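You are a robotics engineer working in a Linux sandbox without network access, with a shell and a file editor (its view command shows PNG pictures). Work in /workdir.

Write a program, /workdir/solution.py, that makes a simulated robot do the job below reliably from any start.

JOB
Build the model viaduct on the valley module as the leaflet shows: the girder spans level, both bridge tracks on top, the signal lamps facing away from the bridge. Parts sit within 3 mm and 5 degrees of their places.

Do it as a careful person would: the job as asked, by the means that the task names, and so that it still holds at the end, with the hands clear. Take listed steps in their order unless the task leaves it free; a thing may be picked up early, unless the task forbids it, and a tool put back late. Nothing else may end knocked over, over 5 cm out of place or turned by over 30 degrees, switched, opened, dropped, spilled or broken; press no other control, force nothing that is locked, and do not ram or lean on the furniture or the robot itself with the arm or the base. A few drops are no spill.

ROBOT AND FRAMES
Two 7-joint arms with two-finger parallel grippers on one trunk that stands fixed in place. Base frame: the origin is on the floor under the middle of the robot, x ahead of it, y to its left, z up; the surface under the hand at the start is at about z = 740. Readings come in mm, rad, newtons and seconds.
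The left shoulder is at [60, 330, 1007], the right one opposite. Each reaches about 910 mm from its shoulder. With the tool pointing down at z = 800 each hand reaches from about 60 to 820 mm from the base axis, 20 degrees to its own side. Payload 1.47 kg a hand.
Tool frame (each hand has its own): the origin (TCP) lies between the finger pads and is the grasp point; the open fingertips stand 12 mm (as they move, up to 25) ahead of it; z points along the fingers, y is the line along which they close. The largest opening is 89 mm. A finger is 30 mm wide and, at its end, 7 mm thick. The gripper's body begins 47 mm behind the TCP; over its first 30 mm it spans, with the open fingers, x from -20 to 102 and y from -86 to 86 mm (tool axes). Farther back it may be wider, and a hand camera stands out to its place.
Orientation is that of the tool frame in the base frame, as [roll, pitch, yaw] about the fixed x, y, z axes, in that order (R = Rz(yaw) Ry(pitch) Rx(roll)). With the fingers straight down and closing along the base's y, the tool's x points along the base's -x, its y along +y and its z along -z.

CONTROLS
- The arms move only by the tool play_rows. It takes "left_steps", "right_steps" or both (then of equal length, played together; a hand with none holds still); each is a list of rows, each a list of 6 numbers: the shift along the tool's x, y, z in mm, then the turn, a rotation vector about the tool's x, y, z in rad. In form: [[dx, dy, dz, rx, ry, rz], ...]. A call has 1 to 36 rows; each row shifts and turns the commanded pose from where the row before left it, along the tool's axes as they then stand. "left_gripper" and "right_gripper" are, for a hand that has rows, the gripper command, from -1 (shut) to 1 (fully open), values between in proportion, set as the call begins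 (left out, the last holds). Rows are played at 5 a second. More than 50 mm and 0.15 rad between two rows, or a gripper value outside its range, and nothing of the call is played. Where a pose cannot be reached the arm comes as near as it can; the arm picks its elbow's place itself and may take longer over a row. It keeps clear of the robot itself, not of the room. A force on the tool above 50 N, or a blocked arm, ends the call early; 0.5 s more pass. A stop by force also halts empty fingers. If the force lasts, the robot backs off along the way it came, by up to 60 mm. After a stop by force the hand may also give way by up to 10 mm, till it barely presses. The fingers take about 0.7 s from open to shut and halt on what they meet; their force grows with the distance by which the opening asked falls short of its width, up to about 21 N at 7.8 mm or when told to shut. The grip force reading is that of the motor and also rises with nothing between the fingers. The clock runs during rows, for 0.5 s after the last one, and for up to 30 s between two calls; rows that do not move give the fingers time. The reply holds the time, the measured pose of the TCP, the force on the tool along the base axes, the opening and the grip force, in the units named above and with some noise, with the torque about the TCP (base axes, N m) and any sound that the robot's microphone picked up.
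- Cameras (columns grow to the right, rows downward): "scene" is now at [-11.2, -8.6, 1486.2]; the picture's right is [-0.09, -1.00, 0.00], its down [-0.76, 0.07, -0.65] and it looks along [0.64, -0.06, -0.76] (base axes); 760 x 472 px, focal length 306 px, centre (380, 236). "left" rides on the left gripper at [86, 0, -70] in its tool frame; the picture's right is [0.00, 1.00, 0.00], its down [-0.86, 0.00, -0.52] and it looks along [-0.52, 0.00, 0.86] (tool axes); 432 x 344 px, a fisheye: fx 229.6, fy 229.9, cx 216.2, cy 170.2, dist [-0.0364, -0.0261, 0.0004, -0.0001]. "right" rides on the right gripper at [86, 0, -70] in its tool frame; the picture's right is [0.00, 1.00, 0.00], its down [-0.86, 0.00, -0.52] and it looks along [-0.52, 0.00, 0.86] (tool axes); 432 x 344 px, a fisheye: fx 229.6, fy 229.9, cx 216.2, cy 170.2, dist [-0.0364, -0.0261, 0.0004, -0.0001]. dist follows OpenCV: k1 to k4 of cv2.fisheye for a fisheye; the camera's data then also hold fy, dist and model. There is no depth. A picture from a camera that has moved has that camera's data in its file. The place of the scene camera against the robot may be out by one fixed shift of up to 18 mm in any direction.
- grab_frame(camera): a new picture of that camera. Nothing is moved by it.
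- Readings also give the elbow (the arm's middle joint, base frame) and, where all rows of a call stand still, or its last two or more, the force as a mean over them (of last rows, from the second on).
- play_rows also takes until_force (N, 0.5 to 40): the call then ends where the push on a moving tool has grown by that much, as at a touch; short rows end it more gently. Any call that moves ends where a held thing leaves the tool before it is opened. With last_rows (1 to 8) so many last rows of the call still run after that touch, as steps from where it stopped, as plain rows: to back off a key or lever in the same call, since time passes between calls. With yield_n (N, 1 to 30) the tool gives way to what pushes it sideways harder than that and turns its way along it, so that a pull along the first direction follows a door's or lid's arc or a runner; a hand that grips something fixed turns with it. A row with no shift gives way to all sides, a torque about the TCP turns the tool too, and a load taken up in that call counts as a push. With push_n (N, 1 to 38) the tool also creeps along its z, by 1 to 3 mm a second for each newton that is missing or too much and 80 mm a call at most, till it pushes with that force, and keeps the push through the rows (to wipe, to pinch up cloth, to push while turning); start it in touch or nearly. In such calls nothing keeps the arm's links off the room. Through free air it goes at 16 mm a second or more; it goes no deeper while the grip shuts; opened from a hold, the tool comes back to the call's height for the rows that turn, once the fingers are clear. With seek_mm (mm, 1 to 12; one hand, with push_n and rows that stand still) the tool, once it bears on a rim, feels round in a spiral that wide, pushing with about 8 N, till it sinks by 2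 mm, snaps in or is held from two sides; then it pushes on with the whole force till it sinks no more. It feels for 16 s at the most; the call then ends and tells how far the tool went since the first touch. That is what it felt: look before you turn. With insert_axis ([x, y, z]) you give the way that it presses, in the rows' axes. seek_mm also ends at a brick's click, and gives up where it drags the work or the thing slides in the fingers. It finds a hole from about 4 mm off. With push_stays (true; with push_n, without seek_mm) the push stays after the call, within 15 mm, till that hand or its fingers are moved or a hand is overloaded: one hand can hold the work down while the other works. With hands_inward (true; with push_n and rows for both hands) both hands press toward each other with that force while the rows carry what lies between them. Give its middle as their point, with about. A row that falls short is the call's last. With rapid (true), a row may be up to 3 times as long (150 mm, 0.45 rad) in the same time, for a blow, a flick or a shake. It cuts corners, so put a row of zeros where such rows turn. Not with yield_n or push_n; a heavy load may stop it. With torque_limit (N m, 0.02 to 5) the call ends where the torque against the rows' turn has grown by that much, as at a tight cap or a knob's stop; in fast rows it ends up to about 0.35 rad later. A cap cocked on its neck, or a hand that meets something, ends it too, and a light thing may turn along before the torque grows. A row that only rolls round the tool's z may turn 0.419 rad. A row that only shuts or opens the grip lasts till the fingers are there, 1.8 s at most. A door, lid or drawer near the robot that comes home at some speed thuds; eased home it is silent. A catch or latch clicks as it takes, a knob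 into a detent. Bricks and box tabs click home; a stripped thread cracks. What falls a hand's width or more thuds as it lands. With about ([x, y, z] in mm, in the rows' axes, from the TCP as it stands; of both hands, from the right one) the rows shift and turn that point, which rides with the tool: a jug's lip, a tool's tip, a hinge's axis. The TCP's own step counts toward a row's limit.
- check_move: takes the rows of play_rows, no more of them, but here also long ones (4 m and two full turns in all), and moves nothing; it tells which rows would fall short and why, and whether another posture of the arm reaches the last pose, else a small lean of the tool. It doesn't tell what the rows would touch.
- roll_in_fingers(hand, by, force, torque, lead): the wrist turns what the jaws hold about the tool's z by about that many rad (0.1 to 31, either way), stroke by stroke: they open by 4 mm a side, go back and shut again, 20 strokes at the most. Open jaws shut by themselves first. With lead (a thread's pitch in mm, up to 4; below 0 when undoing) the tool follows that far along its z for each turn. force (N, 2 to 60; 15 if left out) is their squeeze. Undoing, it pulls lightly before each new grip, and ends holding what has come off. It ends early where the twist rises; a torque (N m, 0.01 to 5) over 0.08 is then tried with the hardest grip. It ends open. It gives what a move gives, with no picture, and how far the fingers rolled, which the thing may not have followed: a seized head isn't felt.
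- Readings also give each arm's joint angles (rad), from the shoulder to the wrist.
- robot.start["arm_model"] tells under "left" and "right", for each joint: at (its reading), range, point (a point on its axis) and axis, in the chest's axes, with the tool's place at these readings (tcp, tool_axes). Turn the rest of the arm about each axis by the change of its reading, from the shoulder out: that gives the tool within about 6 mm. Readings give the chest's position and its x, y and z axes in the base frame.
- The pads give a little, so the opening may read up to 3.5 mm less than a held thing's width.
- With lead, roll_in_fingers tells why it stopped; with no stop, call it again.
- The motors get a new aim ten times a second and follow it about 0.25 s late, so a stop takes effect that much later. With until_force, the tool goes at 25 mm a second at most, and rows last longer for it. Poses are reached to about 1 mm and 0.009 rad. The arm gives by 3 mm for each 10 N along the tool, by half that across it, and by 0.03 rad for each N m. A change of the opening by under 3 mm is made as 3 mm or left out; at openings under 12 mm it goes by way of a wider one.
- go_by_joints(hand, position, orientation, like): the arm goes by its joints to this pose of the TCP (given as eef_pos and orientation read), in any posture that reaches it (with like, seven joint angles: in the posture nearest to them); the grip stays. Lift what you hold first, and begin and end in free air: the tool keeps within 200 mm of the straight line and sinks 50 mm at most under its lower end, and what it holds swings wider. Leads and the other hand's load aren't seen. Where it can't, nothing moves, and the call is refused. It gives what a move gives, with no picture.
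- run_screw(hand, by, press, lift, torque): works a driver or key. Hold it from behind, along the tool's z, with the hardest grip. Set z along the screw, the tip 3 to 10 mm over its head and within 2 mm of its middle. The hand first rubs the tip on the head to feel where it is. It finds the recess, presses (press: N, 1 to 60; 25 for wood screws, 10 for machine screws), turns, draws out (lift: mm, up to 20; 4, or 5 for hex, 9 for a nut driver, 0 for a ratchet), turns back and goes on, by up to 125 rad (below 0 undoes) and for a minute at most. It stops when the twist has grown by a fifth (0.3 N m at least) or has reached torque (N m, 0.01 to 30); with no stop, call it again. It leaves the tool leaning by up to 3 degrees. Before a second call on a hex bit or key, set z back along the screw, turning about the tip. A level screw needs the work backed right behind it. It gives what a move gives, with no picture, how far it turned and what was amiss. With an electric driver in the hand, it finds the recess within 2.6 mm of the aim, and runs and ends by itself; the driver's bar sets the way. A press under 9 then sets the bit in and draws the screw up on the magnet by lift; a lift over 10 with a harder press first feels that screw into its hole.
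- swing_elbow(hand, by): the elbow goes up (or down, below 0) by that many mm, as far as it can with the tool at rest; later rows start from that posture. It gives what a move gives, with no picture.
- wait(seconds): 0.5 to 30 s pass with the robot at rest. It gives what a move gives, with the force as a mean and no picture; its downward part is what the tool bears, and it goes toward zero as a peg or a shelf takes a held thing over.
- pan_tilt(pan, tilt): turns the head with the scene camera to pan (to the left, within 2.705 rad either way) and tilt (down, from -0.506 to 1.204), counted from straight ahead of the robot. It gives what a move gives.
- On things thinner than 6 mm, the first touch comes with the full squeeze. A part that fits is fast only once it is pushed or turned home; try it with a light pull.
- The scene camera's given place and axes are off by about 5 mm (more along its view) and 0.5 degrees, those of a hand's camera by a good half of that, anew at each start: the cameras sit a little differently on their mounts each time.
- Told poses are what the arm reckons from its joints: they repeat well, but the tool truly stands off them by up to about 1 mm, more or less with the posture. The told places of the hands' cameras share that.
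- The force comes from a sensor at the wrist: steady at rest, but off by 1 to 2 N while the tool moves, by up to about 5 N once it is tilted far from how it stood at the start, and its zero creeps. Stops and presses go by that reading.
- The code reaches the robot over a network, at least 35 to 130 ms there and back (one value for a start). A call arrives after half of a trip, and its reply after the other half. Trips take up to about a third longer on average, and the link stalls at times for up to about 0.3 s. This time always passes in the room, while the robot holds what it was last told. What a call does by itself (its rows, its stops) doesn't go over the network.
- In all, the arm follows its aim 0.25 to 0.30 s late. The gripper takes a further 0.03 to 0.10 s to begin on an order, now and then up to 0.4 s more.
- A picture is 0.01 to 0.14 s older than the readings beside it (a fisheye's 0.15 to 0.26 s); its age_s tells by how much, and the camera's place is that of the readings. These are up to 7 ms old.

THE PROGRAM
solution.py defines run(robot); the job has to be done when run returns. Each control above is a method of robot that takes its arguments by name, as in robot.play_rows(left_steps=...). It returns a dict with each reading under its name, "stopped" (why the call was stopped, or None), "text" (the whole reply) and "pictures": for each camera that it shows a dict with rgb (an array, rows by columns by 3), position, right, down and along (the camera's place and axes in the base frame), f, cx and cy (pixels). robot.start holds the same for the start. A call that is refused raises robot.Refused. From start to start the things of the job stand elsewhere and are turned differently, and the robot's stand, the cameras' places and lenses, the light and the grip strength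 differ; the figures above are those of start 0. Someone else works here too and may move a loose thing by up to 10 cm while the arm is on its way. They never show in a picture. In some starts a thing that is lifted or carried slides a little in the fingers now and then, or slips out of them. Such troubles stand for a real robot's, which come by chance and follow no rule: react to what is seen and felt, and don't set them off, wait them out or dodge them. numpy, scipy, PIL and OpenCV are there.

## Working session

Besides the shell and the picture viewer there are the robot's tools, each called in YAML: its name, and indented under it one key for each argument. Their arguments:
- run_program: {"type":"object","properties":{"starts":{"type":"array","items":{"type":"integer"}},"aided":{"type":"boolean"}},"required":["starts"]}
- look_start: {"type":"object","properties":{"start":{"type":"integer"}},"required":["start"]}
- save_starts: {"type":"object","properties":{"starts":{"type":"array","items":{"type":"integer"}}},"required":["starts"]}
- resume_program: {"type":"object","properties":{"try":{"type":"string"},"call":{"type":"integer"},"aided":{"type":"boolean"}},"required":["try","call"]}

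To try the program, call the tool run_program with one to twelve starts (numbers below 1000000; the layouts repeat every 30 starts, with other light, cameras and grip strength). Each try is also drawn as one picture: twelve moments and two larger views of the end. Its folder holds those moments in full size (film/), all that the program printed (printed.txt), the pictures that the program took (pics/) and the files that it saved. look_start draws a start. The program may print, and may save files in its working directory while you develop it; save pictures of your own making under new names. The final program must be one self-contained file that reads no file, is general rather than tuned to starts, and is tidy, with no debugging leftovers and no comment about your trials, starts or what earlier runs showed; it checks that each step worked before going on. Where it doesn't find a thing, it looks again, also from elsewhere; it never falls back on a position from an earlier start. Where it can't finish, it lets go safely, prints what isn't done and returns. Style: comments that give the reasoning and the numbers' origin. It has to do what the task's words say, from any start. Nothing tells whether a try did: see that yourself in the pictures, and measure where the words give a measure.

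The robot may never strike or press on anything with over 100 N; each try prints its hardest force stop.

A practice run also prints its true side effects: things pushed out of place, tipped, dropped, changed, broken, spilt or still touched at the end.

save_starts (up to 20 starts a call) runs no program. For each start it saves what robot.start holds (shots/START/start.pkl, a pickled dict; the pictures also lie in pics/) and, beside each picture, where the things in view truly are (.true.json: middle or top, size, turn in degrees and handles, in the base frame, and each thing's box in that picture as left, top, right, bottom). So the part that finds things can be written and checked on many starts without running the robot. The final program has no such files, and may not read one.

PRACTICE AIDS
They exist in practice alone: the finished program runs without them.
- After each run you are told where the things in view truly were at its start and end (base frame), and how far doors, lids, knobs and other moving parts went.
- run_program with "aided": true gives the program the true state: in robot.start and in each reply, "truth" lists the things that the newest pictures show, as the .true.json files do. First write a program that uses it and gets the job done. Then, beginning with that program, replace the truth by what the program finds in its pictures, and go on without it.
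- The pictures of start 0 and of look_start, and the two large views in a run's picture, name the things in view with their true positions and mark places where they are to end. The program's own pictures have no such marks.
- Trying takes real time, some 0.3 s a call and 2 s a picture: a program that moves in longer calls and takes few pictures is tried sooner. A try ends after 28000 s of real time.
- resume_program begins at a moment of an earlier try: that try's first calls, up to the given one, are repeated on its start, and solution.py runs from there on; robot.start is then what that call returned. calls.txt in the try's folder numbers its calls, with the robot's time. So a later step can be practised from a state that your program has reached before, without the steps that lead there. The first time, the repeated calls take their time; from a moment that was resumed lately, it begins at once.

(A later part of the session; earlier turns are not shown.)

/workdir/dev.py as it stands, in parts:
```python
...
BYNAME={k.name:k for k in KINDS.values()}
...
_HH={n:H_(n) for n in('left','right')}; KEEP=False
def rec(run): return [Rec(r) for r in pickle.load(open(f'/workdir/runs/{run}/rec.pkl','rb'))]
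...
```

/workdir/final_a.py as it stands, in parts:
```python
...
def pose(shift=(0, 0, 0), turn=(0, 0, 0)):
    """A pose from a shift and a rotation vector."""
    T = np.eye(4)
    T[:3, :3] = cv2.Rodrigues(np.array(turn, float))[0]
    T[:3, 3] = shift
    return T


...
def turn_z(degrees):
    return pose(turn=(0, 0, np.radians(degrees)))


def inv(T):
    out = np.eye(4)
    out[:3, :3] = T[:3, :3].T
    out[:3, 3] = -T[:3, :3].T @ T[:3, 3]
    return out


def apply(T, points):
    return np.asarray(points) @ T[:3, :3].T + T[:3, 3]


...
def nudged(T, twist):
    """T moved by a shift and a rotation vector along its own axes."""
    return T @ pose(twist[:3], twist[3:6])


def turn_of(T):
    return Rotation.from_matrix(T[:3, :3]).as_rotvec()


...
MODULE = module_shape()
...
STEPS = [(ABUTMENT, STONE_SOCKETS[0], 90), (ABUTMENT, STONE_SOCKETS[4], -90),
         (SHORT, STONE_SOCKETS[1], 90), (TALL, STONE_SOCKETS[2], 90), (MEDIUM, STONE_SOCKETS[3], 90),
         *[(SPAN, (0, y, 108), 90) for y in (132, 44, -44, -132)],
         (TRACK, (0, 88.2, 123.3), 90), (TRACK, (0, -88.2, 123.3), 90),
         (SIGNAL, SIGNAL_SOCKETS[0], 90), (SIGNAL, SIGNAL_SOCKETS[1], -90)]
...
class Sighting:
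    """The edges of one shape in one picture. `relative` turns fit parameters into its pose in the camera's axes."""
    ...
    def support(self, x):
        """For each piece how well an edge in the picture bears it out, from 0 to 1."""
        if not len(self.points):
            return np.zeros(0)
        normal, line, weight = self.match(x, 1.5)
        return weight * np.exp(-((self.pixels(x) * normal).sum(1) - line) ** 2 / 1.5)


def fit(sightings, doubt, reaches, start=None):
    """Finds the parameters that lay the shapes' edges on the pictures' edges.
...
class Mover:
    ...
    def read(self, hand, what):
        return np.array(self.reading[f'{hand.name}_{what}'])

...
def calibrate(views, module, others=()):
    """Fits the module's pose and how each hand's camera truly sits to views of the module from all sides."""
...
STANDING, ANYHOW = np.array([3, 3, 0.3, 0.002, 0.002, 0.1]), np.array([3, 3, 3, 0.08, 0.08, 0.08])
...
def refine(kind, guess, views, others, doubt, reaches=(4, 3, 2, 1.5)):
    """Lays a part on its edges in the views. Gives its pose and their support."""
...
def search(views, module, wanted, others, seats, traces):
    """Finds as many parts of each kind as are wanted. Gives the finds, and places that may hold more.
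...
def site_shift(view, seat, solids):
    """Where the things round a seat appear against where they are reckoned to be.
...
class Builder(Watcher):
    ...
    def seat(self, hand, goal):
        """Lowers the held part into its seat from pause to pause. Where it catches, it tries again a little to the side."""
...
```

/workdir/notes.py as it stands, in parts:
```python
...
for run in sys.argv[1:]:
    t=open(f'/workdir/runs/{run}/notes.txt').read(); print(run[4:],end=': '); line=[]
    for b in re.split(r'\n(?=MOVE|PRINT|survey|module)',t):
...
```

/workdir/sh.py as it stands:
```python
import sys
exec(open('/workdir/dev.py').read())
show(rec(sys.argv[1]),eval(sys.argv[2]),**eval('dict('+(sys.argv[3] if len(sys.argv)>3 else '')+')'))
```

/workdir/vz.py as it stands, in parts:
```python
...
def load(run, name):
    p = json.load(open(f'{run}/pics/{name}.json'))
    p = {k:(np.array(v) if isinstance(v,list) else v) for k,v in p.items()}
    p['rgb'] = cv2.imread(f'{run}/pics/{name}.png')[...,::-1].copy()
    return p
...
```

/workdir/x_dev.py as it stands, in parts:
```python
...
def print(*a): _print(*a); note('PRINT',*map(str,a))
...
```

```bash
cd /workdir; python3 - <<'E'
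import glob,re,collections,numpy as np
runs=[r for r in sorted(glob.glob('runs/0[34]*_start*/notes.txt')) if r[5:8]>='036']
print(len(runs))
B=collections.defaultdict(list); L=collections.defaultdict(list); P=collections.Counter()
for r in runs:
    t=open(r).read()
    for m in re.finditer(r'built ([a-z ]+) \[(\S+) (\S+)\] (\S+) (True|False)([^\n]*(?:\n  left[^\n]*)*)',t):
        B[m[1]].append((float(m[2]),float(m[4])))
        if m[5]=='False' or float(m[4])<0.5: print(r[5:16],m[1],m[2],m[3],m[4],m[5],re.findall(r'left (\[.*?\] \[.*?\] \S+)',m[6]))
    for b in re.split(r'\n(?=MOVE|PRINT|survey)',t):
        if b.startswith('MOVE') and b.split(' | ')[0].split()[-2]=='True':
            l=re.findall(r'left \[(.*?)\] \[(.*?)\] (\S+)',b)
            if l: L[' '.join(b.split()[1:3])].append([float(v) for v in (l[0][0]+' '+l[0][1]+' '+l[0][2]).split()]+[r[5:16]])
    for p in re.findall(r'PRINT (the [a-z ]+|no [a-z ]+|some[a-z ]+)',t): P[p.strip()]+=1
for k,v in B.items(): v=np.array(v); print(k,len(v),np.percentile(v[:,0],[50,90,99]).round(1),np.percentile(v[:,1],[1,10,50]).round(2))
for k,v in L.items():
    a=np.array([x[:7] for x in v]); n=np.linalg.norm(a[:,:3],axis=1); print(k,len(a),np.percentile(n,[50,90,99]).round(1),[ (x[7],x[:3],x[6]) for x,m in zip(v,n) if m>2.2])
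print(P)
E
```

```text
49
041_start48 girder span 0.8 0.8 0.31 True ['[1.4 -0.6 3.9] [-3.0 3.2 2.8] 0.34', '[0.5 0.7 -1.3] [-0.5 0.4 0.5] 0.32']
041_start49 abutment 3.4 2.8 0.51 False ['[-1.9 -3.6 0.0] [-2.1 -1.4 -2.2] 0.56', '[-0.3 -1.6 -8.9] [3.2 -3.5 -5.3] 0.46']
041_start49 short pier 2.8 1.9 0.44 True ['[0.3 4.4 1.4] [7.7 -0.3 -1.3] 0.47', '[-0.3 3.0 -1.0] [4.1 -9.6 0.1] 0.49']
041_start49 tall pier 2.1 1.5 0.30 True ['[-6.5 1.3 -2.9] [5.3 -0.5 -0.9] 0.54', '[-7.7 1.9 -2.6] [-0.9 -9.1 0.4] 0.57']
041_start49 medium pier 0.9 0.7 0.28 True ['[-1.1 -5.5 4.2] [9.4 0.8 -1.7] 0.46', '[-7.8 0.4 0.1] [1.9 -6.1 -0.8] 0.43']
041_start49 girder span 1.0 1.7 0.23 True ['[-13.8 -0.3 6.6] [-0.4 -4.0 -2.5] 0.81']
041_start49 girder span 2.0 5.7 0.33 False ['[-4.3 7.4 -0.8] [1.3 -1.1 -0.9] 0.52', '[-6.1 3.1 5.5] [-2.3 -2.4 -1.7] 0.65']
041_start49 girder span 0.2 1.5 0.21 True ['[7.9 4.7 2.4] [-8.2 0.9 -1.9] 0.44', '[6.8 4.8 3.0] [-2.3 -0.4 -0.9] 0.40']
044_start87 girder span 2.8 0.8 0.63 False ['[0.0 0.0 0.0] [0.0 0.0 0.0] 0.50', '[0.0 0.0 0.0] [0.0 0.0 0.0] 0.50']
abutment 198 [1.1 2.  2.4] [0.66 0.69 0.76]
short pier 94 [1.2 1.9 2.4] [0.61 0.68 0.72]
tall pier 92 [0.9 1.5 1.9] [0.57 0.66 0.71]
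medium pier 89 [1.  1.9 2.7] [0.54 0.69 0.74]
girder span 313 [0.5 1.  2. ] [0.35 0.6  0.67]
bridge track 123 [0.8 1.3 1.5] [0.59 0.71 0.76]
signal 93 [1.2 1.5 1.9] [0.62 0.71 0.73]
bridge track 73 [0.9 1.2 2.7] [('044_start87', [2.5, 0.7, 0.2], 0.65), ('044_start87', [-2.9, 0.6, 0.2], 0.69)]
signal left 38 [0.8 1.3 1.8] []
signal right 37 [0.7 1.  1.3] []
abutment left 39 [0.4 0.8 0.9] []
abutment right 38 [0.5 0.9 1. ] []
short pier 38 [0.7 0.9 1.1] []
tall pier 37 [0.6 0.8 1. ] []
medium pier 37 [0.6 0.8 1.1] []
girder span 149 [0.4 0.7 1.7] [('039_start45', [-1.1, -1.9, 0.4], 0.87), ('044_start87', [1.4, 3.9, -1.3], 0.63)]
Counter({'the girder span has been moved': 10, 'the signal did not follow the fingers': 7, 'the abutment slipped out of the fingers': 7, 'the bridge track slipped out of the fingers': 5, 'the signal has been moved': 5, 'no signal lies within reach': 5, 'the girder span slipped out of the fingers': 5, 'no clear way for the left hand': 4, 'no girder span lies within reach': 4, 'the short pier slipped out of the fingers': 3, 'the bridge track has been moved': 2, 'no girder span was found': 2, 'the fingers met something beside the girder span': 2, 'the medium pier slipped out of the fingers': 2, 'the right arm stopped on its way': 1, 'something lies where the girder span was to stand': 1, 'the girder span did not stay where it was put': 1, 'the tall pier slipped out of the fingers': 1, 'the medium pier has been moved': 1, 'the signal slipped out of the fingers': 1, 'the tall pier does not go in': 1, 'the girder span does not sit right': 1, 'the bridge track does not sit right': 1})
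```

```bash
cd /workdir; OMP_NUM_THREADS=1 python3 sh.py 044_start87 "[102,103,163,164,279,280]" "s=1.3,n=3"; OMP_NUM_THREADS=1 python3 - <<'E'
exec(open('/workdir/dev.py').read())
R=rec('044_start87')
for i in (102,103,163,164,279,280): print(i,R[i]['hand'],R[i]['corr'][:3],R[i]['corr'][3:]*1000,R[i]['view'].grain)
E
```

```text
102 right [ 1.   3.8 -1. ] [-5.6 -1.9  0.1] 1.2085555
103 right [ 1.   3.8 -1. ] [-5.6 -1.9  0.1] 1.197777
163 right [ 1.   4.2 -0.8] [-4.9 -1.2  0.4] 1.1185141
164 right [ 1.   4.2 -0.8] [-4.9 -1.2  0.4] 1.0057936
279 right [ 1.1  3.3 -0.4] [-6.8 -1.4  0.2] 1.146672
280 right [ 1.1  3.3 -0.4] [-6.8 -1.4  0.2] 0.98240024
```

View /workdir/v/a.png

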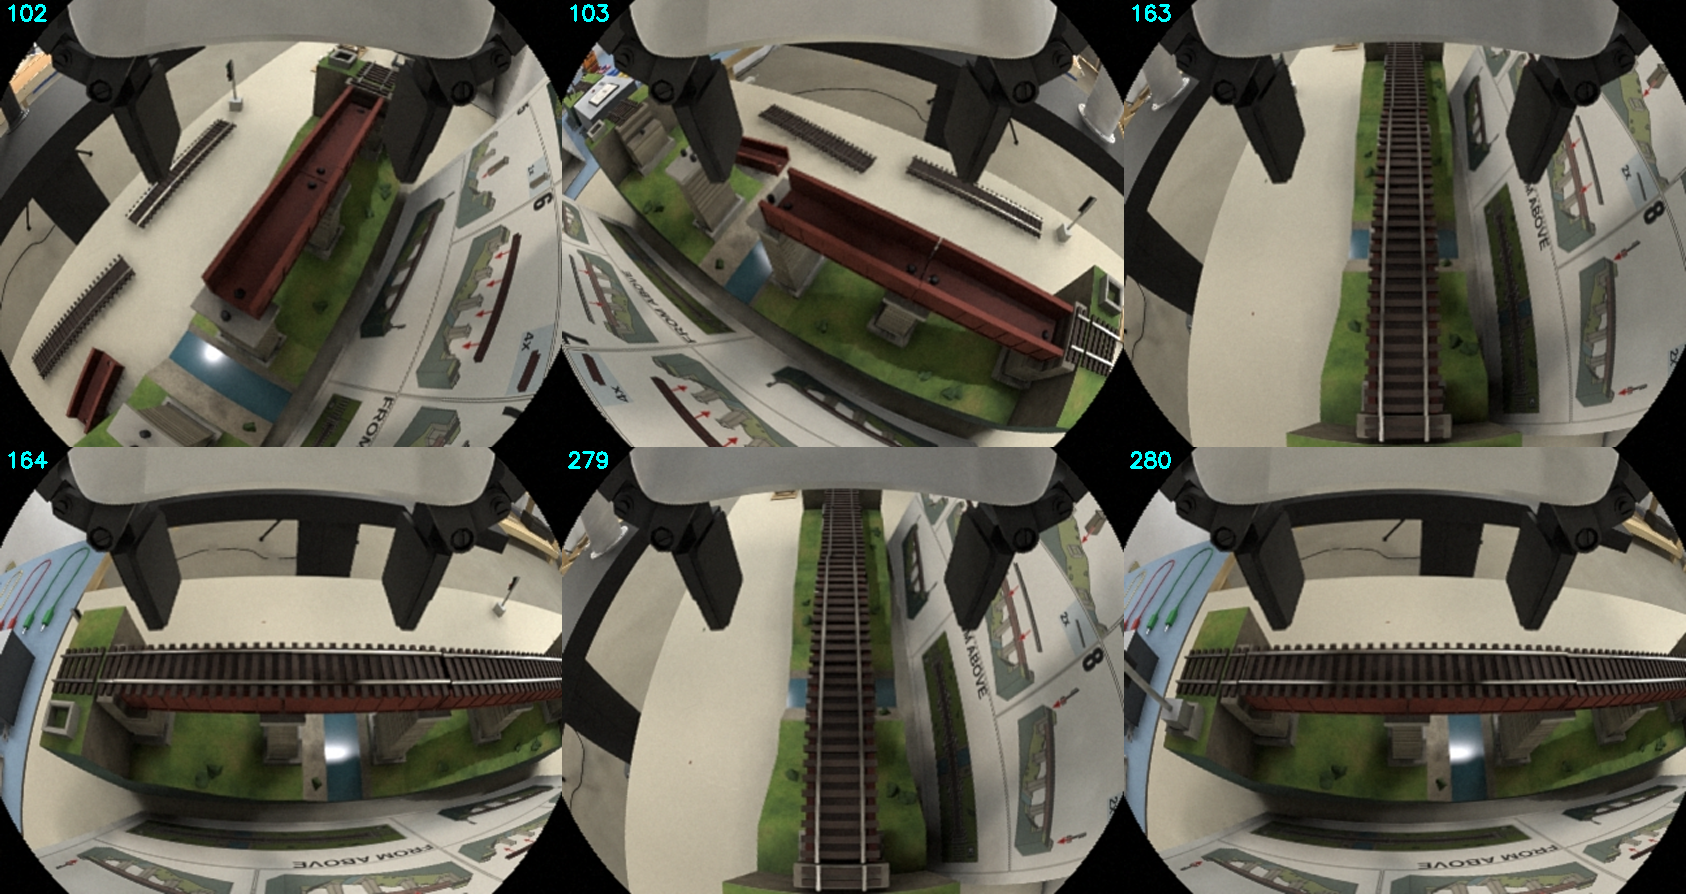

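```bash
cd /workdir; cat > t43.py <<'E'
exec(open('/workdir/dev.py').read())
import sys
np.set_printoptions(precision=1,suppress=True)
R=rec('044_start87')
for i in (102,103,163,164,279,280,118,119,109,110):
    r=R[i]; v=r['view']; mod=r['module']
    built=[(BYNAME[n].shape,w) for n,w,b in r['parts'] if b]
    S=[(MODULE,mod)]+built
    def sights(rel): return [Sighting(v,s,w,lambda x,w=w: inv(nudged(v.place,x))@w,[o for o in S if o[1] is not w]) for s,w in S]
    g=sights(None)
    s0=np.concatenate([s.support(np.zeros(6)) for s in g]).mean()
    x,s1=fit(g,[3,3,3,.01,.01,.01],(5,3,2,1.5,1.5))
    print(i,r['hand'],round(s0,2),round(s1,2),x[:3],x[3:]*1000, 'module',mod[:2,3])
for i in (102,163,279):
    r=R[i]; views=[R[i]['view'],R[i+1]['view']]; n,w,b=r['parts'][-1]; k=BYNAME[n]
    built=[(MODULE,r['module'])]+[(BYNAME[n].shape,w) for n,w,b in r['parts'][:-1] if b]
    others=[(MODULE,r['module'])]+[(BYNAME[n].shape,w) for n,w,b in r['parts'][:-1]]
    for v in views:
        T=site_shift(v,pose(apply(w,k.middle)),built); print('  shift',apply(T,apply(w,k.middle))-apply(w,k.middle)); v.place=inv(T)@v.place
    for f in (refine,measure):
        p,s=f(k,w,views,others,ANYHOW); D=inv(w@pose(k.middle))@p@pose(k.middle); print(i,n,f.__name__,D[:3,3],np.degrees(turn_of(D)),round(s,2))
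    for v in views:
        p,s=refine(k,w,[v],others,ANYHOW/2); D=inv(w@pose(k.middle))@p@pose(k.middle); print('    single',D[:3,3],np.degrees(turn_of(D)),round(s,2))
E
OMP_NUM_THREADS=1 python3 t43.py
```

```text
102 right 0.31 0.69 [-1.1 -1.7 -0.8] [ 4.6  4.4 -0.4] module [647.5 -40.1]
103 right 0.38 0.71 [ 1.1 -1.3 -0.9] [1.3 2.8 2. ] module [647.5 -40.1]
163 right 0.5 0.61 [ 0.2 -1.2 -1. ] [-3.9 -5.  -5.1] module [647.4 -39.9]
164 right 0.4 0.72 [ 0.9 -1.7 -0.8] [ 0.9  1.8 -0.3] module [647.4 -39.9]
279 right 0.53 0.65 [-0.3 -1.3 -2.1] [-2.5 -2.2 -2.6] module [647.4 -39.8]
280 right 0.42 0.68 [ 0.2 -0.7 -1.2] [3.8 2.  0.3] module [647.4 -39.8]
118 right 0.47 0.7 [-0.2 -0.5  0.1] [-1.2  6.4  1.7] module [647.5 -40.1]
119 right 0.36 0.74 [ 1.2 -1.4 -0.8] [ 2.5  1.  -0. ] module [647.5 -40.1]
109 left 0.63 0.65 [ 0.4 -0.5  0.2] [ 0.4 -0.6  0.4] module [647.5 -40.1]
110 left 0.66 0.68 [ 0.5 -0.1  0.1] [ 0.1 -3.2  0.7] module [647.5 -40.1]
  shift [-1.5  0.5  0.6]
  shift [ 0.6  0.2 -0.2]
102 girder span refine [ 0.9 -0.1 -0.1] [ 0.2 -0.3 -0.3] 0.6
102 girder span measure [ 1.4  3.9 -1.3] [ 1.9 -0.5 -0.2] 0.63
    single [ 0.8 -0.2  0.3] [-0.2 -0.  -0.2] 0.81
    single [-0.5 -0.4  0.3] [ 0.9 -0.6 -0.1] 0.46
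  shift [-0.6  0.7 -0.8]
  shift [ 0.2  1.  -0.4]
163 bridge track refine [-0.8  0.8 -0. ] [ 0.5  0.1 -0. ] 0.61
163 bridge track measure [2.5 0.7 0.2] [ 0.2  0.2 -0. ] 0.65
    single [ 0.6  0.3 -3.5] [ 0.8 -1.9  0.1] 0.69
    single [-0.7  0.5  0.5] [ 0.3 -0.3 -0.2] 0.61
  shift [-0.7  0.5 -0.1]
  shift [-1.6  0.5 -0.3]
279 bridge track refine [ 0.4  0.5 -0.1] [-0.3 -0.6 -0.1] 0.66
279 bridge track measure [-2.9  0.6  0.2] [ 0.1 -0.7  0. ] 0.69
    single [-1.1  0.6 -0.4] [0.5 0.  0. ] 0.82
    single [ 0.4  0.5 -0.3] [-0.4 -0.4 -0. ] 0.77
```

```bash
cd /workdir; cat > t44.py <<'E'
exec(open('/workdir/dev.py').read())
import sys,re
np.set_printoptions(precision=1,suppress=True)
run=sys.argv[1]; R=rec(run)
t=open(f'/workdir/runs/{run}/notes.txt').read()
last=int(re.findall(r'#(\d+)',t[:t.index('\nsurvey')])[-1])
views=[R[i]['view'] for i in range(1,last+1)]
print(R[1]['corr'],R[last]['corr'])
mod=R[last]['module']
def per(views,mod): return np.array([Sighting(v,MODULE,mod,lambda x:inv(v.place)@mod).support(None).mean()*100 for v in views]).round()
for k in range(3):
    m,s=calibrate(views,mod); mod=m
    print(m[:2,3],round(s,3),[(h.correction[:3],h.correction[3:]*1000) for h in _HH.values()]); print(per(views,m))
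    if k==0:
        for v in views:
            g=[Sighting(v,MODULE,m,lambda x:inv(nudged(v.place,x))@m)]; x,s=fit(g,[2,2,2,.005,.005,.005],(4,3,2,1.5)); print('  ',v.hand.name,round(s,2),x[:3],x[3:]*1000)
E
OMP_NUM_THREADS=1 python3 t44.py 044_start87
```

```text
[0. 0. 0. 0. 0. 0.] [-0.3 -0.6 -4.1 -0.  -0.  -0. ]
[647.5 -40. ] 0.776 [(array([-0.1,  2. , -0.6]), array([ 1.1, -2.2, -0.5])), (array([ 1.8,  4.5, -1.4]), array([-3.6, -3. ,  1.5]))]
[89. 80. 82. 84. 87. 88. 86. 78. 80. 82. 84. 80. 42. 67. 86. 84. 80. 72. 60. 38.]
   left 0.89 [ 1.3  1.8 -0.5] [ 5.5 -3.   1.1]
   left 0.81 [ 1.3  0.5 -1.3] [ 2.4 -2.1 -0.8]
   left 0.83 [ 0.   0.6 -0.7] [0.1 0.6 1.9]
   left 0.86 [0.6 0.  0.1] [ 1.3 -2.3  0.7]
   left 0.87 [-0.5  0.5 -0.4] [0.8 2.7 1.4]
   left 0.88 [-0.   0.3  0. ] [0.4 0.2 0.8]
   left 0.86 [-0.4 -0.1 -0.2] [-2.1  0.6  2.2]
   left 0.78 [ 0.  -0.8 -1. ] [-2.2 -1.5 -0.7]
   left 0.79 [ 0.5  0.3 -0.2] [ 0.9 -2.1  0.8]
   left 0.83 [ 0.1  0.1 -0.2] [ 0.5 -1.3  0.1]
   right 0.88 [-1.2  0.7  0.2] [ 0.2  1.6 -1.4]
   right 0.86 [-1.3  0.1 -1.1] [ 1.5 -0.3 -1.2]
   right 0.84 [-1.9 -1.7  0.1] [-5.1 -0.6 -0.6]
   right 0.89 [-1.6 -1.   0.1] [-4.2 -1.4 -1.4]
   right 0.92 [ 0.4 -0.3 -0. ] [-1.8  1.1 -1.6]
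   right 0.88 [-0.5 -0.5  0.3] [-3.   3.8  0.9]
   right 0.89 [-0.9 -0.6  0.6] [-3.5  3.8  1.5]
   right 0.83 [-0.9 -2.2 -1.7] [-0.4  3.  -1. ]
   right 0.87 [-1.  -0.8 -1.4] [ 5.7  1.6 -3.6]
   right 0.88 [-1.6 -2.2 -0.7] [ 0.4  0.2 -3.2]
[647.5 -40. ] 0.776 [(array([-0.1,  2. , -0.6]), array([ 1.1, -2.2, -0.5])), (array([ 1.8,  4.5, -1.4]), array([-3.5, -2.9,  1.5]))]
[89. 80. 82. 84. 87. 88. 86. 78. 80. 82. 84. 80. 43. 67. 86. 84. 80. 72. 60. 38.]
[647.5 -40. ] 0.776 [(array([-0.1,  2. , -0.6]), array([ 1.1, -2.2, -0.5])), (array([ 1.8,  4.5, -1.4]), array([-3.5, -3. ,  1.5]))]
[89. 80. 82. 84. 87. 88. 86. 78. 80. 82. 84. 80. 43. 67. 86. 84. 80. 72. 60. 38.]
```

```bash
cd /workdir; cat > t45.py <<'E'
# after-seating views: how variants of site_shift change the measurement of the seated part
exec(open('/workdir/dev.py').read())
import sys,re
def shift(view,seat,solids,doubt,reaches,radius):
    frame,S=pose(seat[:3,3]),[]
    for shape,where in solids:
        near=np.linalg.norm(apply(where,shape.points)-seat[:3,3],axis=1)<radius
        S.append(Sighting(view,shape,where,lambda x,where=where: inv(view.place)@nudged(frame,x)@inv(frame)@where,[o for o in solids if o[1] is not where],near))
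    x,s=fit(S,doubt,reaches); return nudged(frame,x)@inv(frame),s
VAR={'old':((.7,.7,.5,1e-4,1e-4,.002),(3,2,1.5),110),
     'reach':((.7,.7,.5,1e-4,1e-4,.002),(5,4,3,2,1.5),110),
     'wide':((1,1,1,1e-4,1e-4,.003),(4,3,2,1.5),110),
     'tilt':((1,1,1,.003,.003,.003),(4,3,2,1.5),110),
     'tilt5':((1,1,1,.003,.003,.003),(5,4,3,2,1.5),110),
     'far':((1,1,1,.003,.003,.003),(5,4,3,2,1.5),170)}
out=[]
for run in sys.argv[2:]:
    R=rec(run); t=open(f'/workdir/runs/{run}/notes.txt').read()
    for b in re.split(r'\n(?=MOVE|PRINT|survey)',t):
        if not(b.startswith('MOVE') and b.split(' | ')[0].split()[-2]=='True'): continue
        m=re.search(r'\| #(\d+) \| #(\d+)\n  left',b)
        if not m: continue
        i=int(m[1]); r=R[i]; n,w,_=r['parts'][-1]; k=BYNAME[n]
        built=[(MODULE,r['module'])]+[(BYNAME[n].shape,w) for n,w,b in r['parts'][:-1] if b]
        others=[(MODULE,r['module'])]+[(BYNAME[n].shape,w) for n,w,b in r['parts'][:-1]]
        views=[R[i]['view'],R[i+1]['view']]; base=[v.place for v in views]; row={}
        for name,a in VAR.items():
            ss=[]
            for v,p in zip(views,base):
                v.place=p; T,s=shift(v,pose(apply(w,k.middle)),built,*a); v.place=inv(T)@p; ss.append(s)
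            p,s=refine(k,w,views,others,ANYHOW); D=inv(w@pose(k.middle))@p@pose(k.middle)
            row[name]=(*D[:3,3],s,min(ss))
        out.append((run,i,n,row))
pickle.dump(out,open(sys.argv[1],'wb'))
E
(OMP_NUM_THREADS=1 timeout 550 python3 t45.py /tmp/a.pkl 044_start8{0,1,2,3,4} 042_start6{1,2,3,4,5} &  OMP_NUM_THREADS=1 timeout 550 python3 t45.py /tmp/b.pkl 044_start8{5,6,7,8,9} 042_start6{6,7,8,9} 042_start58; wait)
python3 - <<'E'
import pickle,numpy as np
o=pickle.load(open('/tmp/a.pkl','rb'))+pickle.load(open('/tmp/b.pkl','rb')); print(len(o))
for v in o[0][3]:
    a=np.array([r[3][v] for r in o]); n=np.linalg.norm(a[:,:3],axis=1); b=np.array([r[0].endswith('87') for r in o])
    print(v,'off',np.percentile(n,[50,90,99,100]).round(2),'sup',np.percentile(a[:,3],[0,1,10,50]).round(2),'site',np.percentile(a[:,4],[0,1,10,50]).round(2),'| 87',a[b,3].mean().round(3),a[b,3].min().round(2))
E
```

```text
263
old off [0.62 0.93 1.44 1.87] sup [0.6  0.64 0.7  0.78] site [0.4  0.49 0.56 0.66] | 87 0.718 0.6
reach off [0.61 0.97 1.56 1.87] sup [0.67 0.67 0.7  0.78] site [0.51 0.52 0.56 0.66] | 87 0.754 0.67
wide off [0.62 0.98 1.62 1.97] sup [0.57 0.67 0.7  0.77] site [0.46 0.52 0.56 0.66] | 87 0.734 0.57
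tilt off [0.6  1.   1.57 1.96] sup [0.57 0.67 0.7  0.77] site [0.47 0.53 0.57 0.66] | 87 0.728 0.57
tilt5 off [0.6  1.04 1.75 1.94] sup [0.57 0.67 0.7  0.77] site [0.47 0.53 0.57 0.66] | 87 0.735 0.57
far off [0.59 0.95 1.43 1.91] sup [0.66 0.67 0.7  0.78] site [0.58 0.6  0.64 0.69] | 87 0.754 0.69
```

```bash
cd /workdir; awk '/MOVE tall pier/,/survey/' runs/044_start85/notes.txt | cut -c1-250 | sed -e 's/| near [a-z ]*0\.[5-9][0-9]//g' -e 's/\(| #[0-9]* \)\{4,\}/| … /g' | head -24; OMP_NUM_THREADS=1 python3 sh.py 044_start85 "[45,47,50]" "s=1.5,n=3"
```

```text
MOVE tall pier left 0.94 24 10.00 True 271.60 | #43   
  confirm tall pier [0.1 0.1] 0.83
  shut 23.70 27.50 [0.6 -0.1 0.6] | #44 | hold [1.5 -0.7 0.1] [0.1 -1.2 0.1] 0.86  | #45 | hold [2.3 -1.0 -0.0] [-0.1 -1.3 0.3] 0.79  | off [1.6 0.4 128.2] [1.3 -18.6 8.8]
  down 15 [-0.5 0.2 13.4] False [0.2 -0.4 -1.0] [60.0 50.0 20.0] | #46 | hold [2.2 2.2 -1.7] [1.7 -1.0 0.2] 0.67 SLID | off [-0.1 3.6 11.6] [32.5 -13.8 4.7] | #47 | hold [0.0 -0.5 0.3] [-0.4 -0.1 0.0] 0.69  | off [0.4 -0.2 13.7] [-7.7 -4.2 3.9]
  down -1.50 [0.9 -0.9 6.9] True [0.4 -0.2 1.0] [50.0 60.0 20.0] | #48 | hold [1.3 0.2 0.3] [-0.0 -0.7 0.1] 0.66  | off [0.5 0.9 14.5] [-1.3 -14.5 4.6]
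  down -1.50 [-2.7 0.9 4.3] True [-0.5 -0.2 -0.8] [30.0 130.0 20.0] | #49 | hold [1.1 0.1 0.2] [0.1 -0.7 0.1] 0.69  | off [0.5 1.6 16.1] [-1.3 -13.1 2.8]
  down -1.50 [2.3 -0.5 7.0] True [0.5 -0.1 0.8] [20.0 -10.0 20.0] | #50 | hold [0.1 0.5 0.2] [0.0 -0.2 0.0] 0.67  | off [-1.2 -2.2 14.6] [-2.2 -3.4 2.1]
  down -1.50 [1.2 -1.4 6.6] True [0.5 -0.5 0.5] [30.0 20.0 20.0] | #51 | hold [0.3 -0.4 0.2] [-0.3 -0.2 0.0] 0.66  | off [-1.1 -0.9 14.6] [-6.0 -3.6 4.4]
  down -1.50 [-2.2 0.7 4.3] True [-1.1 -1.7 -1.3] [-70.0 220.0 20.0] | #52 | hold [-0.3 0.7 -0.1] [0.1 -0.0 -0.1] 0.74  | off [1.3 1.8 16.1] [1.0 -0.6 1.6]
  down -1.50 [-2.5 -1.1 4.0] True [-1.0 -0.3 -0.4] [50.0 200.0 40.0] | #53 | hold [-0.2 0.4 0.2] [0.0 -0.1 -0.1] 0.71  | off [0.3 1.9 15.6] [3.0 -1.5 0.8]
  down -1.50 [2.2 -1.0 6.6] True [0.2 -0.7 0.7] [40.0 -10.0 30.0] | #54 | hold [1.1 0.1 0.3] [-0.2 -0.7 -0.0] 0.65  | off [0.7 -3.0 15.1] [-6.6 -12.7 1.7]
  down -1.50 [0.7 -0.6 6.9] True [0.1 -0.3 0.8] [50.0 0.0 30.0]
PRINT the tall pier does not go in | #55 | hold [0.6 -1.0 1.4] [-1.3 -0.1 -0.0] 0.83 SLID   | off [0.4 -1.1 116.2] [-23.0 2.6 3.4] | #56 | hold [0.4 -0.3 0.3] [-0.1 -0.2 -0.0] 0.83  | near bridge track 
  down [0.7 -0.4 -0.3] | #57 | #58
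  left [0.4 -1.0 0.0] [0.1 -0.4 -0.3] 0.82 | … | #78
survey 20 [648.0 -40.0] -0.00 0.85
MOVE tall pier right 0.47 38 0.17 True 462.00 | #79    
  confirm tall pier [0.1 0.1] 0.79
  shut 37.50 27.50 [-0.1 -0.1 0.4] | #80 | hold [0.8 0.4 -0.2] [-0.0 -0.5 0.2] 0.84  | #81 | hold [0.5 -1.4 -0.1] [-0.6 -0.5 -0.1] 0.81  | off [0.9 -1.5 128.0] [-10.4 -10.4 3.2]
  down 15 [-0.2 -0.1 14.3] False [0.2 0.2 -0.6] [-20.0 20.0 20.0] | #82 | hold [0.6 -1.0 -0.2] [-0.4 -0.5 0.0] 0.81  | off [-0.2 0.2 14.7] [-6.8 -11.0 3.7]
  down -1.50 [0.1 0.3 -0.1] False [-0.7 0.6 3.0] [-40.0 90.0 10.0] | #83 | #84
  left [-0.1 -0.0 -0.3] [-0.4 -0.6 -0.2] 0.82
MOVE medium pier right 1.24 24 10.08 True 539.70 | #85    
  confirm medium pier [0.7 0.2] 0.88 | #86
```

View /workdir/v/a.png

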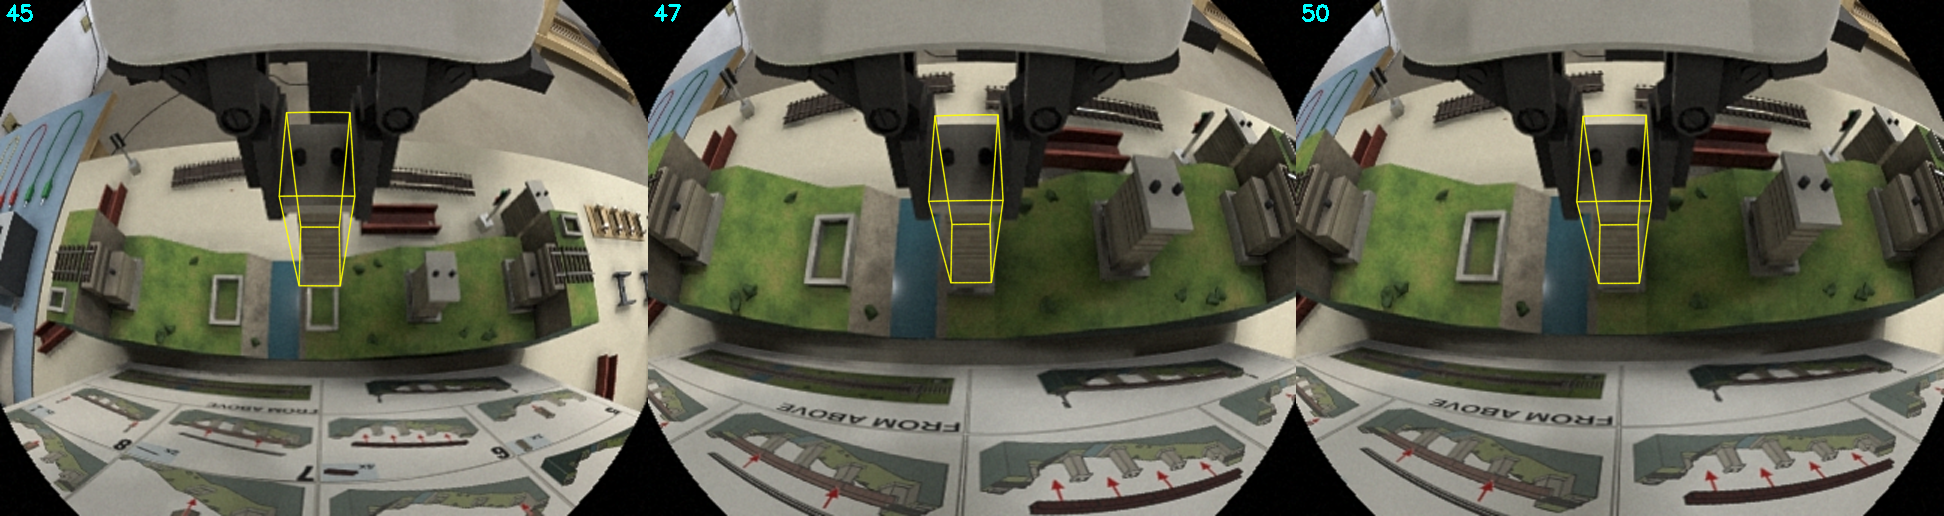

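```bash
cd /workdir; awk '/signal slipped/,0' runs/044_start83/notes.txt | cut -c1-230 | grep -v '^  built' | sed -e 's/| near [a-z ]*0\.[5-9][0-9]//g' -e 's/\(| #[0-9]* \)\{4,\}/| … /g' | head -48; grep 'PRINT call' runs/044_start83/notes.txt | cut -c1-200;  OMP_NUM_THREADS=1 python3 sh.py 044_start83 "[167,168,193,194,218,219,222,223,247]" "s=1.2,n=3"
```

```text
PRINT the signal slipped out of the fingers | … | #166
survey 20 [647.1 -40.8] 0.00 0.82
  found signal 0.81 [484.8 -296.9 740.4] [-0.0 0.0 1.0]
  found signal 0.74 [577.6 129.5 746.2] [-0.1 1.0 0.0] | #167 | #168
  left [1.7 -0.3 -0.6] [1.1 2.0 3.6] 0.76
MOVE signal left 6.45 0 35.00 False 1109.30 | #169 | near signal 0.35
PRINT the signal has been moved | … | #189
survey 20 [647.2 -40.6] 0.00 0.82
  found signal 0.81 [484.6 -296.6 740.3] [-0.0 0.0 1.0]
  found signal 0.73 [577.6 129.5 746.7] [-0.1 1.0 -0.0] | #190 | #191
  left [0.1 0.6 -0.8] [-0.9 0.1 0.9] 0.70
MOVE signal left 6.34 0 35.00 False 1246.90 | #192
  confirm signal [2.0 1.7] 0.78 | #193
  confirm signal [1.1 2.8] 0.60 | dragged [-24.4 0.6 -13.2] [-60.0 0.0 0.0] [1.7 -1.0 0.0] | #194 | #195 | flipped 0.52 0.58
  left [16.2 0.9 1.8] [2.4 6.3 5.0] 0.58 | #196 | #197 | flipped 0.41 0.52
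  left [14.9 1.9 2.6] [4.1 8.9 8.2] 0.52
PRINT the signal did not follow the fingers | … | #217
survey 20 [647.2 -40.7] 0.00 0.82
  found signal 0.80 [484.6 -296.8 740.5] [-0.0 0.0 1.0]
  found signal 0.76 [564.8 128.1 749.6] [1.0 0.0 -0.1] | #218 | #219
  left [-0.5 -0.4 -0.6] [-0.0 -1.0 0.8] 0.74
MOVE signal right 6.68 0 35.00 False 1429.50 | #220 
  confirm signal [0.4 1.8] 0.68 | #221
  confirm signal [0.5 1.1] 0.69 | dragged [-55.3 -0.4 -11.4] [-60.0 0.0 0.0] [4.2 -0.5 7.5] | #222 | #223
  left [-1.3 0.9 0.8] [2.4 -5.6 -1.8] 0.18 | #224 | #225
  left [0.4 4.9 -0.6] [-0.1 3.5 3.3] 0.16
PRINT the signal did not follow the fingers | … | #245
survey 20 [647.3 -40.7] 0.00 0.82
  found signal 0.81 [484.6 -296.7 740.3] [-0.0 0.0 1.0]
  found signal 0.79 [548.5 125.0 746.1] [0.0 -1.0 0.0] | #246 | #247
  left [-0.5 0.3 -0.6] [-0.1 -0.5 -0.3] 0.76
MOVE signal left 13.32 2.60 59.87 False 1607.30 | #248 
  confirm signal [0.7 3.3] 0.64 | #249
  confirm signal [0.9 2.5] 0.73
  shut 3.50 25.50 [1.1 -0.5 2.0] | #250 | hold [0.1 -0.0 -0.7] [-0.0 -0.1 0.1] 0.56  | #251 | hold [-0.2 -0.0 -0.6] [-0.1 0.3 0.1] 0.60  | off [-0.1 -114.9 -0.7] [1.4 4.9 1.8]
  down [-0.0 1.2 -0.2] | #252 | #253
  left [0.4 -0.2 -0.4] [1.7 -0.1 0.4] 0.68
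MOVE signal right 4.52 7.70 45.07 False 1662.80 | #254 
  confirm signal [1.6 0.3] 0.67 | #255
  confirm signal [2.0 0.3] 0.70
  shut 9.30 28.10 [0.6 -0.4 -0.2] | #256 | hold [0.9 -0.4 -1.0] [-0.3 -1.4 0.2] 0.69  | #257 | hold [1.9 -6.2 -3.0] [-3.8 -1.4 0.1] 0.50 SLID | off [1.7 -6.6 111.8] [-65.9 -26.3 2.0] | #258 | hold [0.1 0.3 -0.2] [0.0 -0.4 0.4] 0.5
  down [-0.1 0.7 -0.6] | #259 | #260
  left [0.2 5.5 -0.6] [0.2 0.1 1.0] 0.78
MOVE signal left 0.42 14 0.00 True 1718.80 | #261 
  confirm signal [1.1 1.4] 0.76 | #262
  confirm signal [0.2 0.4] 0.73
  shut 13.90 28.20 [0.2 0.8 -0.8] | #263 | hold [0.7 -0.9 0.0] [-0.3 -0.2 0.3] 0.68  | #264 | hold [-0.7 -0.1 0.1] [0.2 0.4 0.5] 0.69  | off [-1.2 0.2 35.4] [2.0 9.4 4.3]
  down 14 [-0.2 -0.1 14.0] False [0.0 0.4 -0.5] [-50.0 10.0 0.0] | #265 | hold [-0.5 -0.3 -0.2] [-0.5 -0.3 0.4] 0.67  | off [0.2 -0.2 13.9] [-10.3 -3.9 3.2]
PRINT call 118 play_rows stopped in row 7 (right hand): the held thing left the tool; the commanded pose is now the measured  [330.1 469.8 1080.4] [796.3 -333.3 876.4]
PRINT call 600 go_by_joints stopped (left hand): the held thing left the tool; the commanded pose is now the measured one [583.1 139.9 955.8] [330.3 -469.9 1080.3]
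PRINT call 600 ['heard: thud']
```

View /workdir/v/a.png

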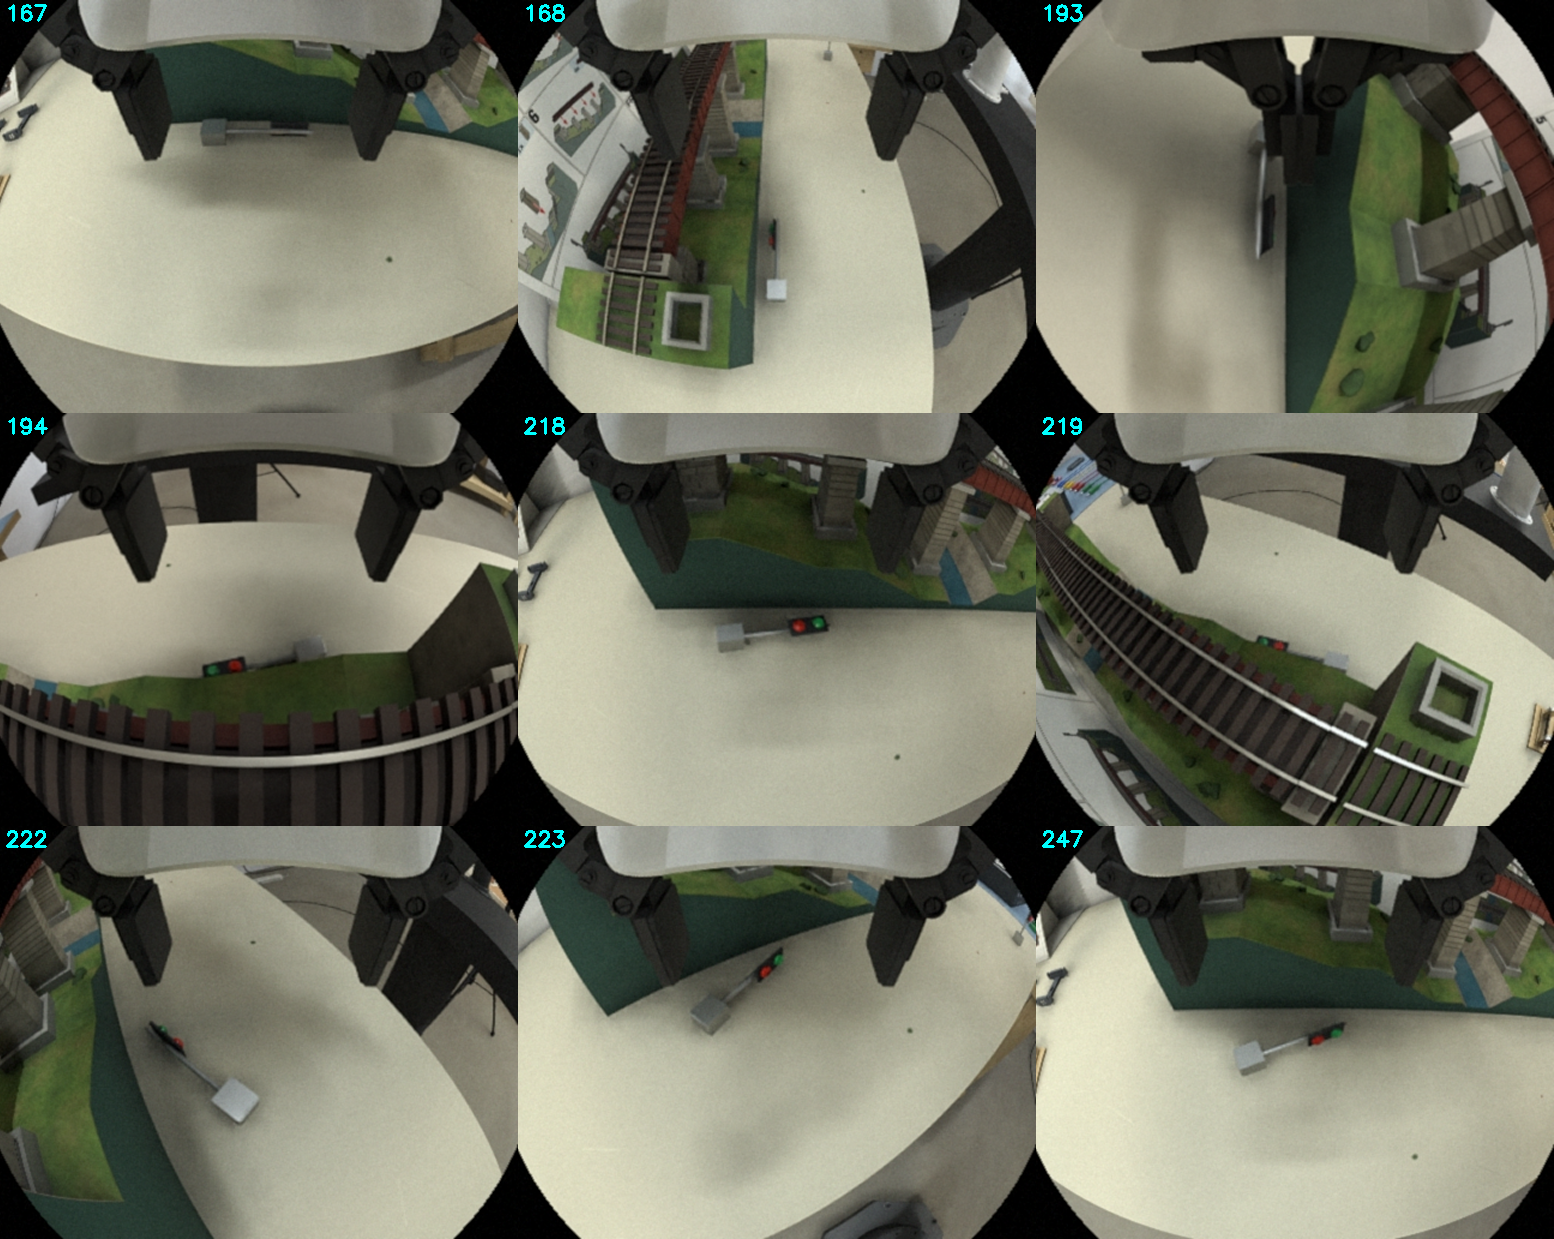

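```bash
cd /workdir; cat > t46.py <<'E'
# line-up views: narrow against wide search in site_shift
exec(open('/workdir/dev.py').read())
import sys,re
np.set_printoptions(precision=1,suppress=True)
n=0; rows=[]
for run in sys.argv[1:]:
    R=rec(run)
    for i,r in enumerate(R):
        if not r['held']: continue
        k=BYNAME[r['held']]; at=r['tool']@r['hold']
        seat=min((r['module']@pose(a)@turn_z(d) for kk,a,d in STEPS if kk is k),key=lambda s:np.linalg.norm((s-at)[:2,3]))
        if np.linalg.norm((seat-at)[:2,3])>8: continue
        v=r['view']; v.in_front.append((k.shape,at)); solids=[(MODULE,r['module'])]+[(BYNAME[n].shape,w) for n,w,b in r['parts'] if b]
        frame,S=pose(seat[:3,3]),[]
        for shape,where in solids:
            near=np.linalg.norm(apply(where,shape.points)-seat[:3,3],axis=1)<110
            S.append(Sighting(v,shape,where,lambda x,where=where: inv(v.place)@nudged(frame,x)@inv(frame)@where,[o for o in solids if o[1] is not where],near))
        d=(0.7,0.7,0.5,1e-4,1e-4,0.002); a=fit(S,d,(3,2,1.5)); b=fit(S,d,(5,4,3,2,1.5)); n+=1
        if np.linalg.norm((a[0]-b[0])[:2])>0.35: print(run[4:],i,r['held'],r['hand'],round((at-seat)[2,3]),a[0][:3],round(a[1],2),b[0][:3],round(b[1],2))
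print(n)
E
(OMP_NUM_THREADS=1 timeout 550 python3 t46.py 044_start8{0,1,2,3,4} 042_start6{1,2,3,4,5} > /tmp/1.txt &  OMP_NUM_THREADS=1 timeout 550 python3 t46.py 044_start8{5,6,7,8,9} 042_start6{6,7,8,9} 042_start58 > /tmp/2.txt; wait); cat /tmp/1.txt /tmp/2.txt
```

```text
start82 131 bridge track right 16 [ 0.5 -0.  -0.1] 0.77 [0.5 0.8 0.1] 0.78
start83 133 bridge track left 35 [ 0.1 -0.  -0.2] 0.83 [ 0.1 -0.4 -0.2] 0.83
start83 134 bridge track left 16 [0.1 0.  0.2] 0.81 [ 0.1 -0.4  0.1] 0.8
start84 65 girder span left 29 [ 0.5  0.2 -0.7] 0.61 [ 0.5  1.4 -0.5] 0.81
start84 66 girder span left 11 [ 0.4 -0.  -0.5] 0.64 [ 0.4  1.4 -0.4] 0.85
start84 67 girder span left 10 [ 0.4  0.1 -0.5] 0.62 [ 0.4  1.6 -0.4] 0.81
start84 68 girder span left 11 [ 0.4  0.3 -0.5] 0.61 [ 0.5  1.6 -0.3] 0.82
start61 119 bridge track left 15 [0.  0.1 0. ] 0.83 [ 0.  -0.3 -0.1] 0.83
start62 120 bridge track right 35 [-0.3  0.3 -0.1] 0.68 [ 0.2  0.5 -0.2] 0.72
325
start87 98 girder span right 34 [-1.2 -0.  -0.4] 0.65 [-1.3  1.9  0.3] 0.81
start87 99 girder span right 28 [-1.3  0.1 -0.3] 0.67 [-1.3  2.1  0.3] 0.85
start87 100 girder span right 11 [-1.1 -0.5 -0.6] 0.7 [-1.3  1.7  0.1] 0.8
start66 83 girder span right 11 [ 0.9 -0.4  0.1] 0.7 [ 0.9 -0.9 -0.2] 0.71
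start66 99 girder span right 11 [-0.3  0.1 -0.1] 0.59 [-0.3 -1.4  0. ] 0.79
start66 106 bridge track right 17 [ 1.2 -0.1  0.1] 0.78 [ 1.2 -0.9 -0.1] 0.8
346
```

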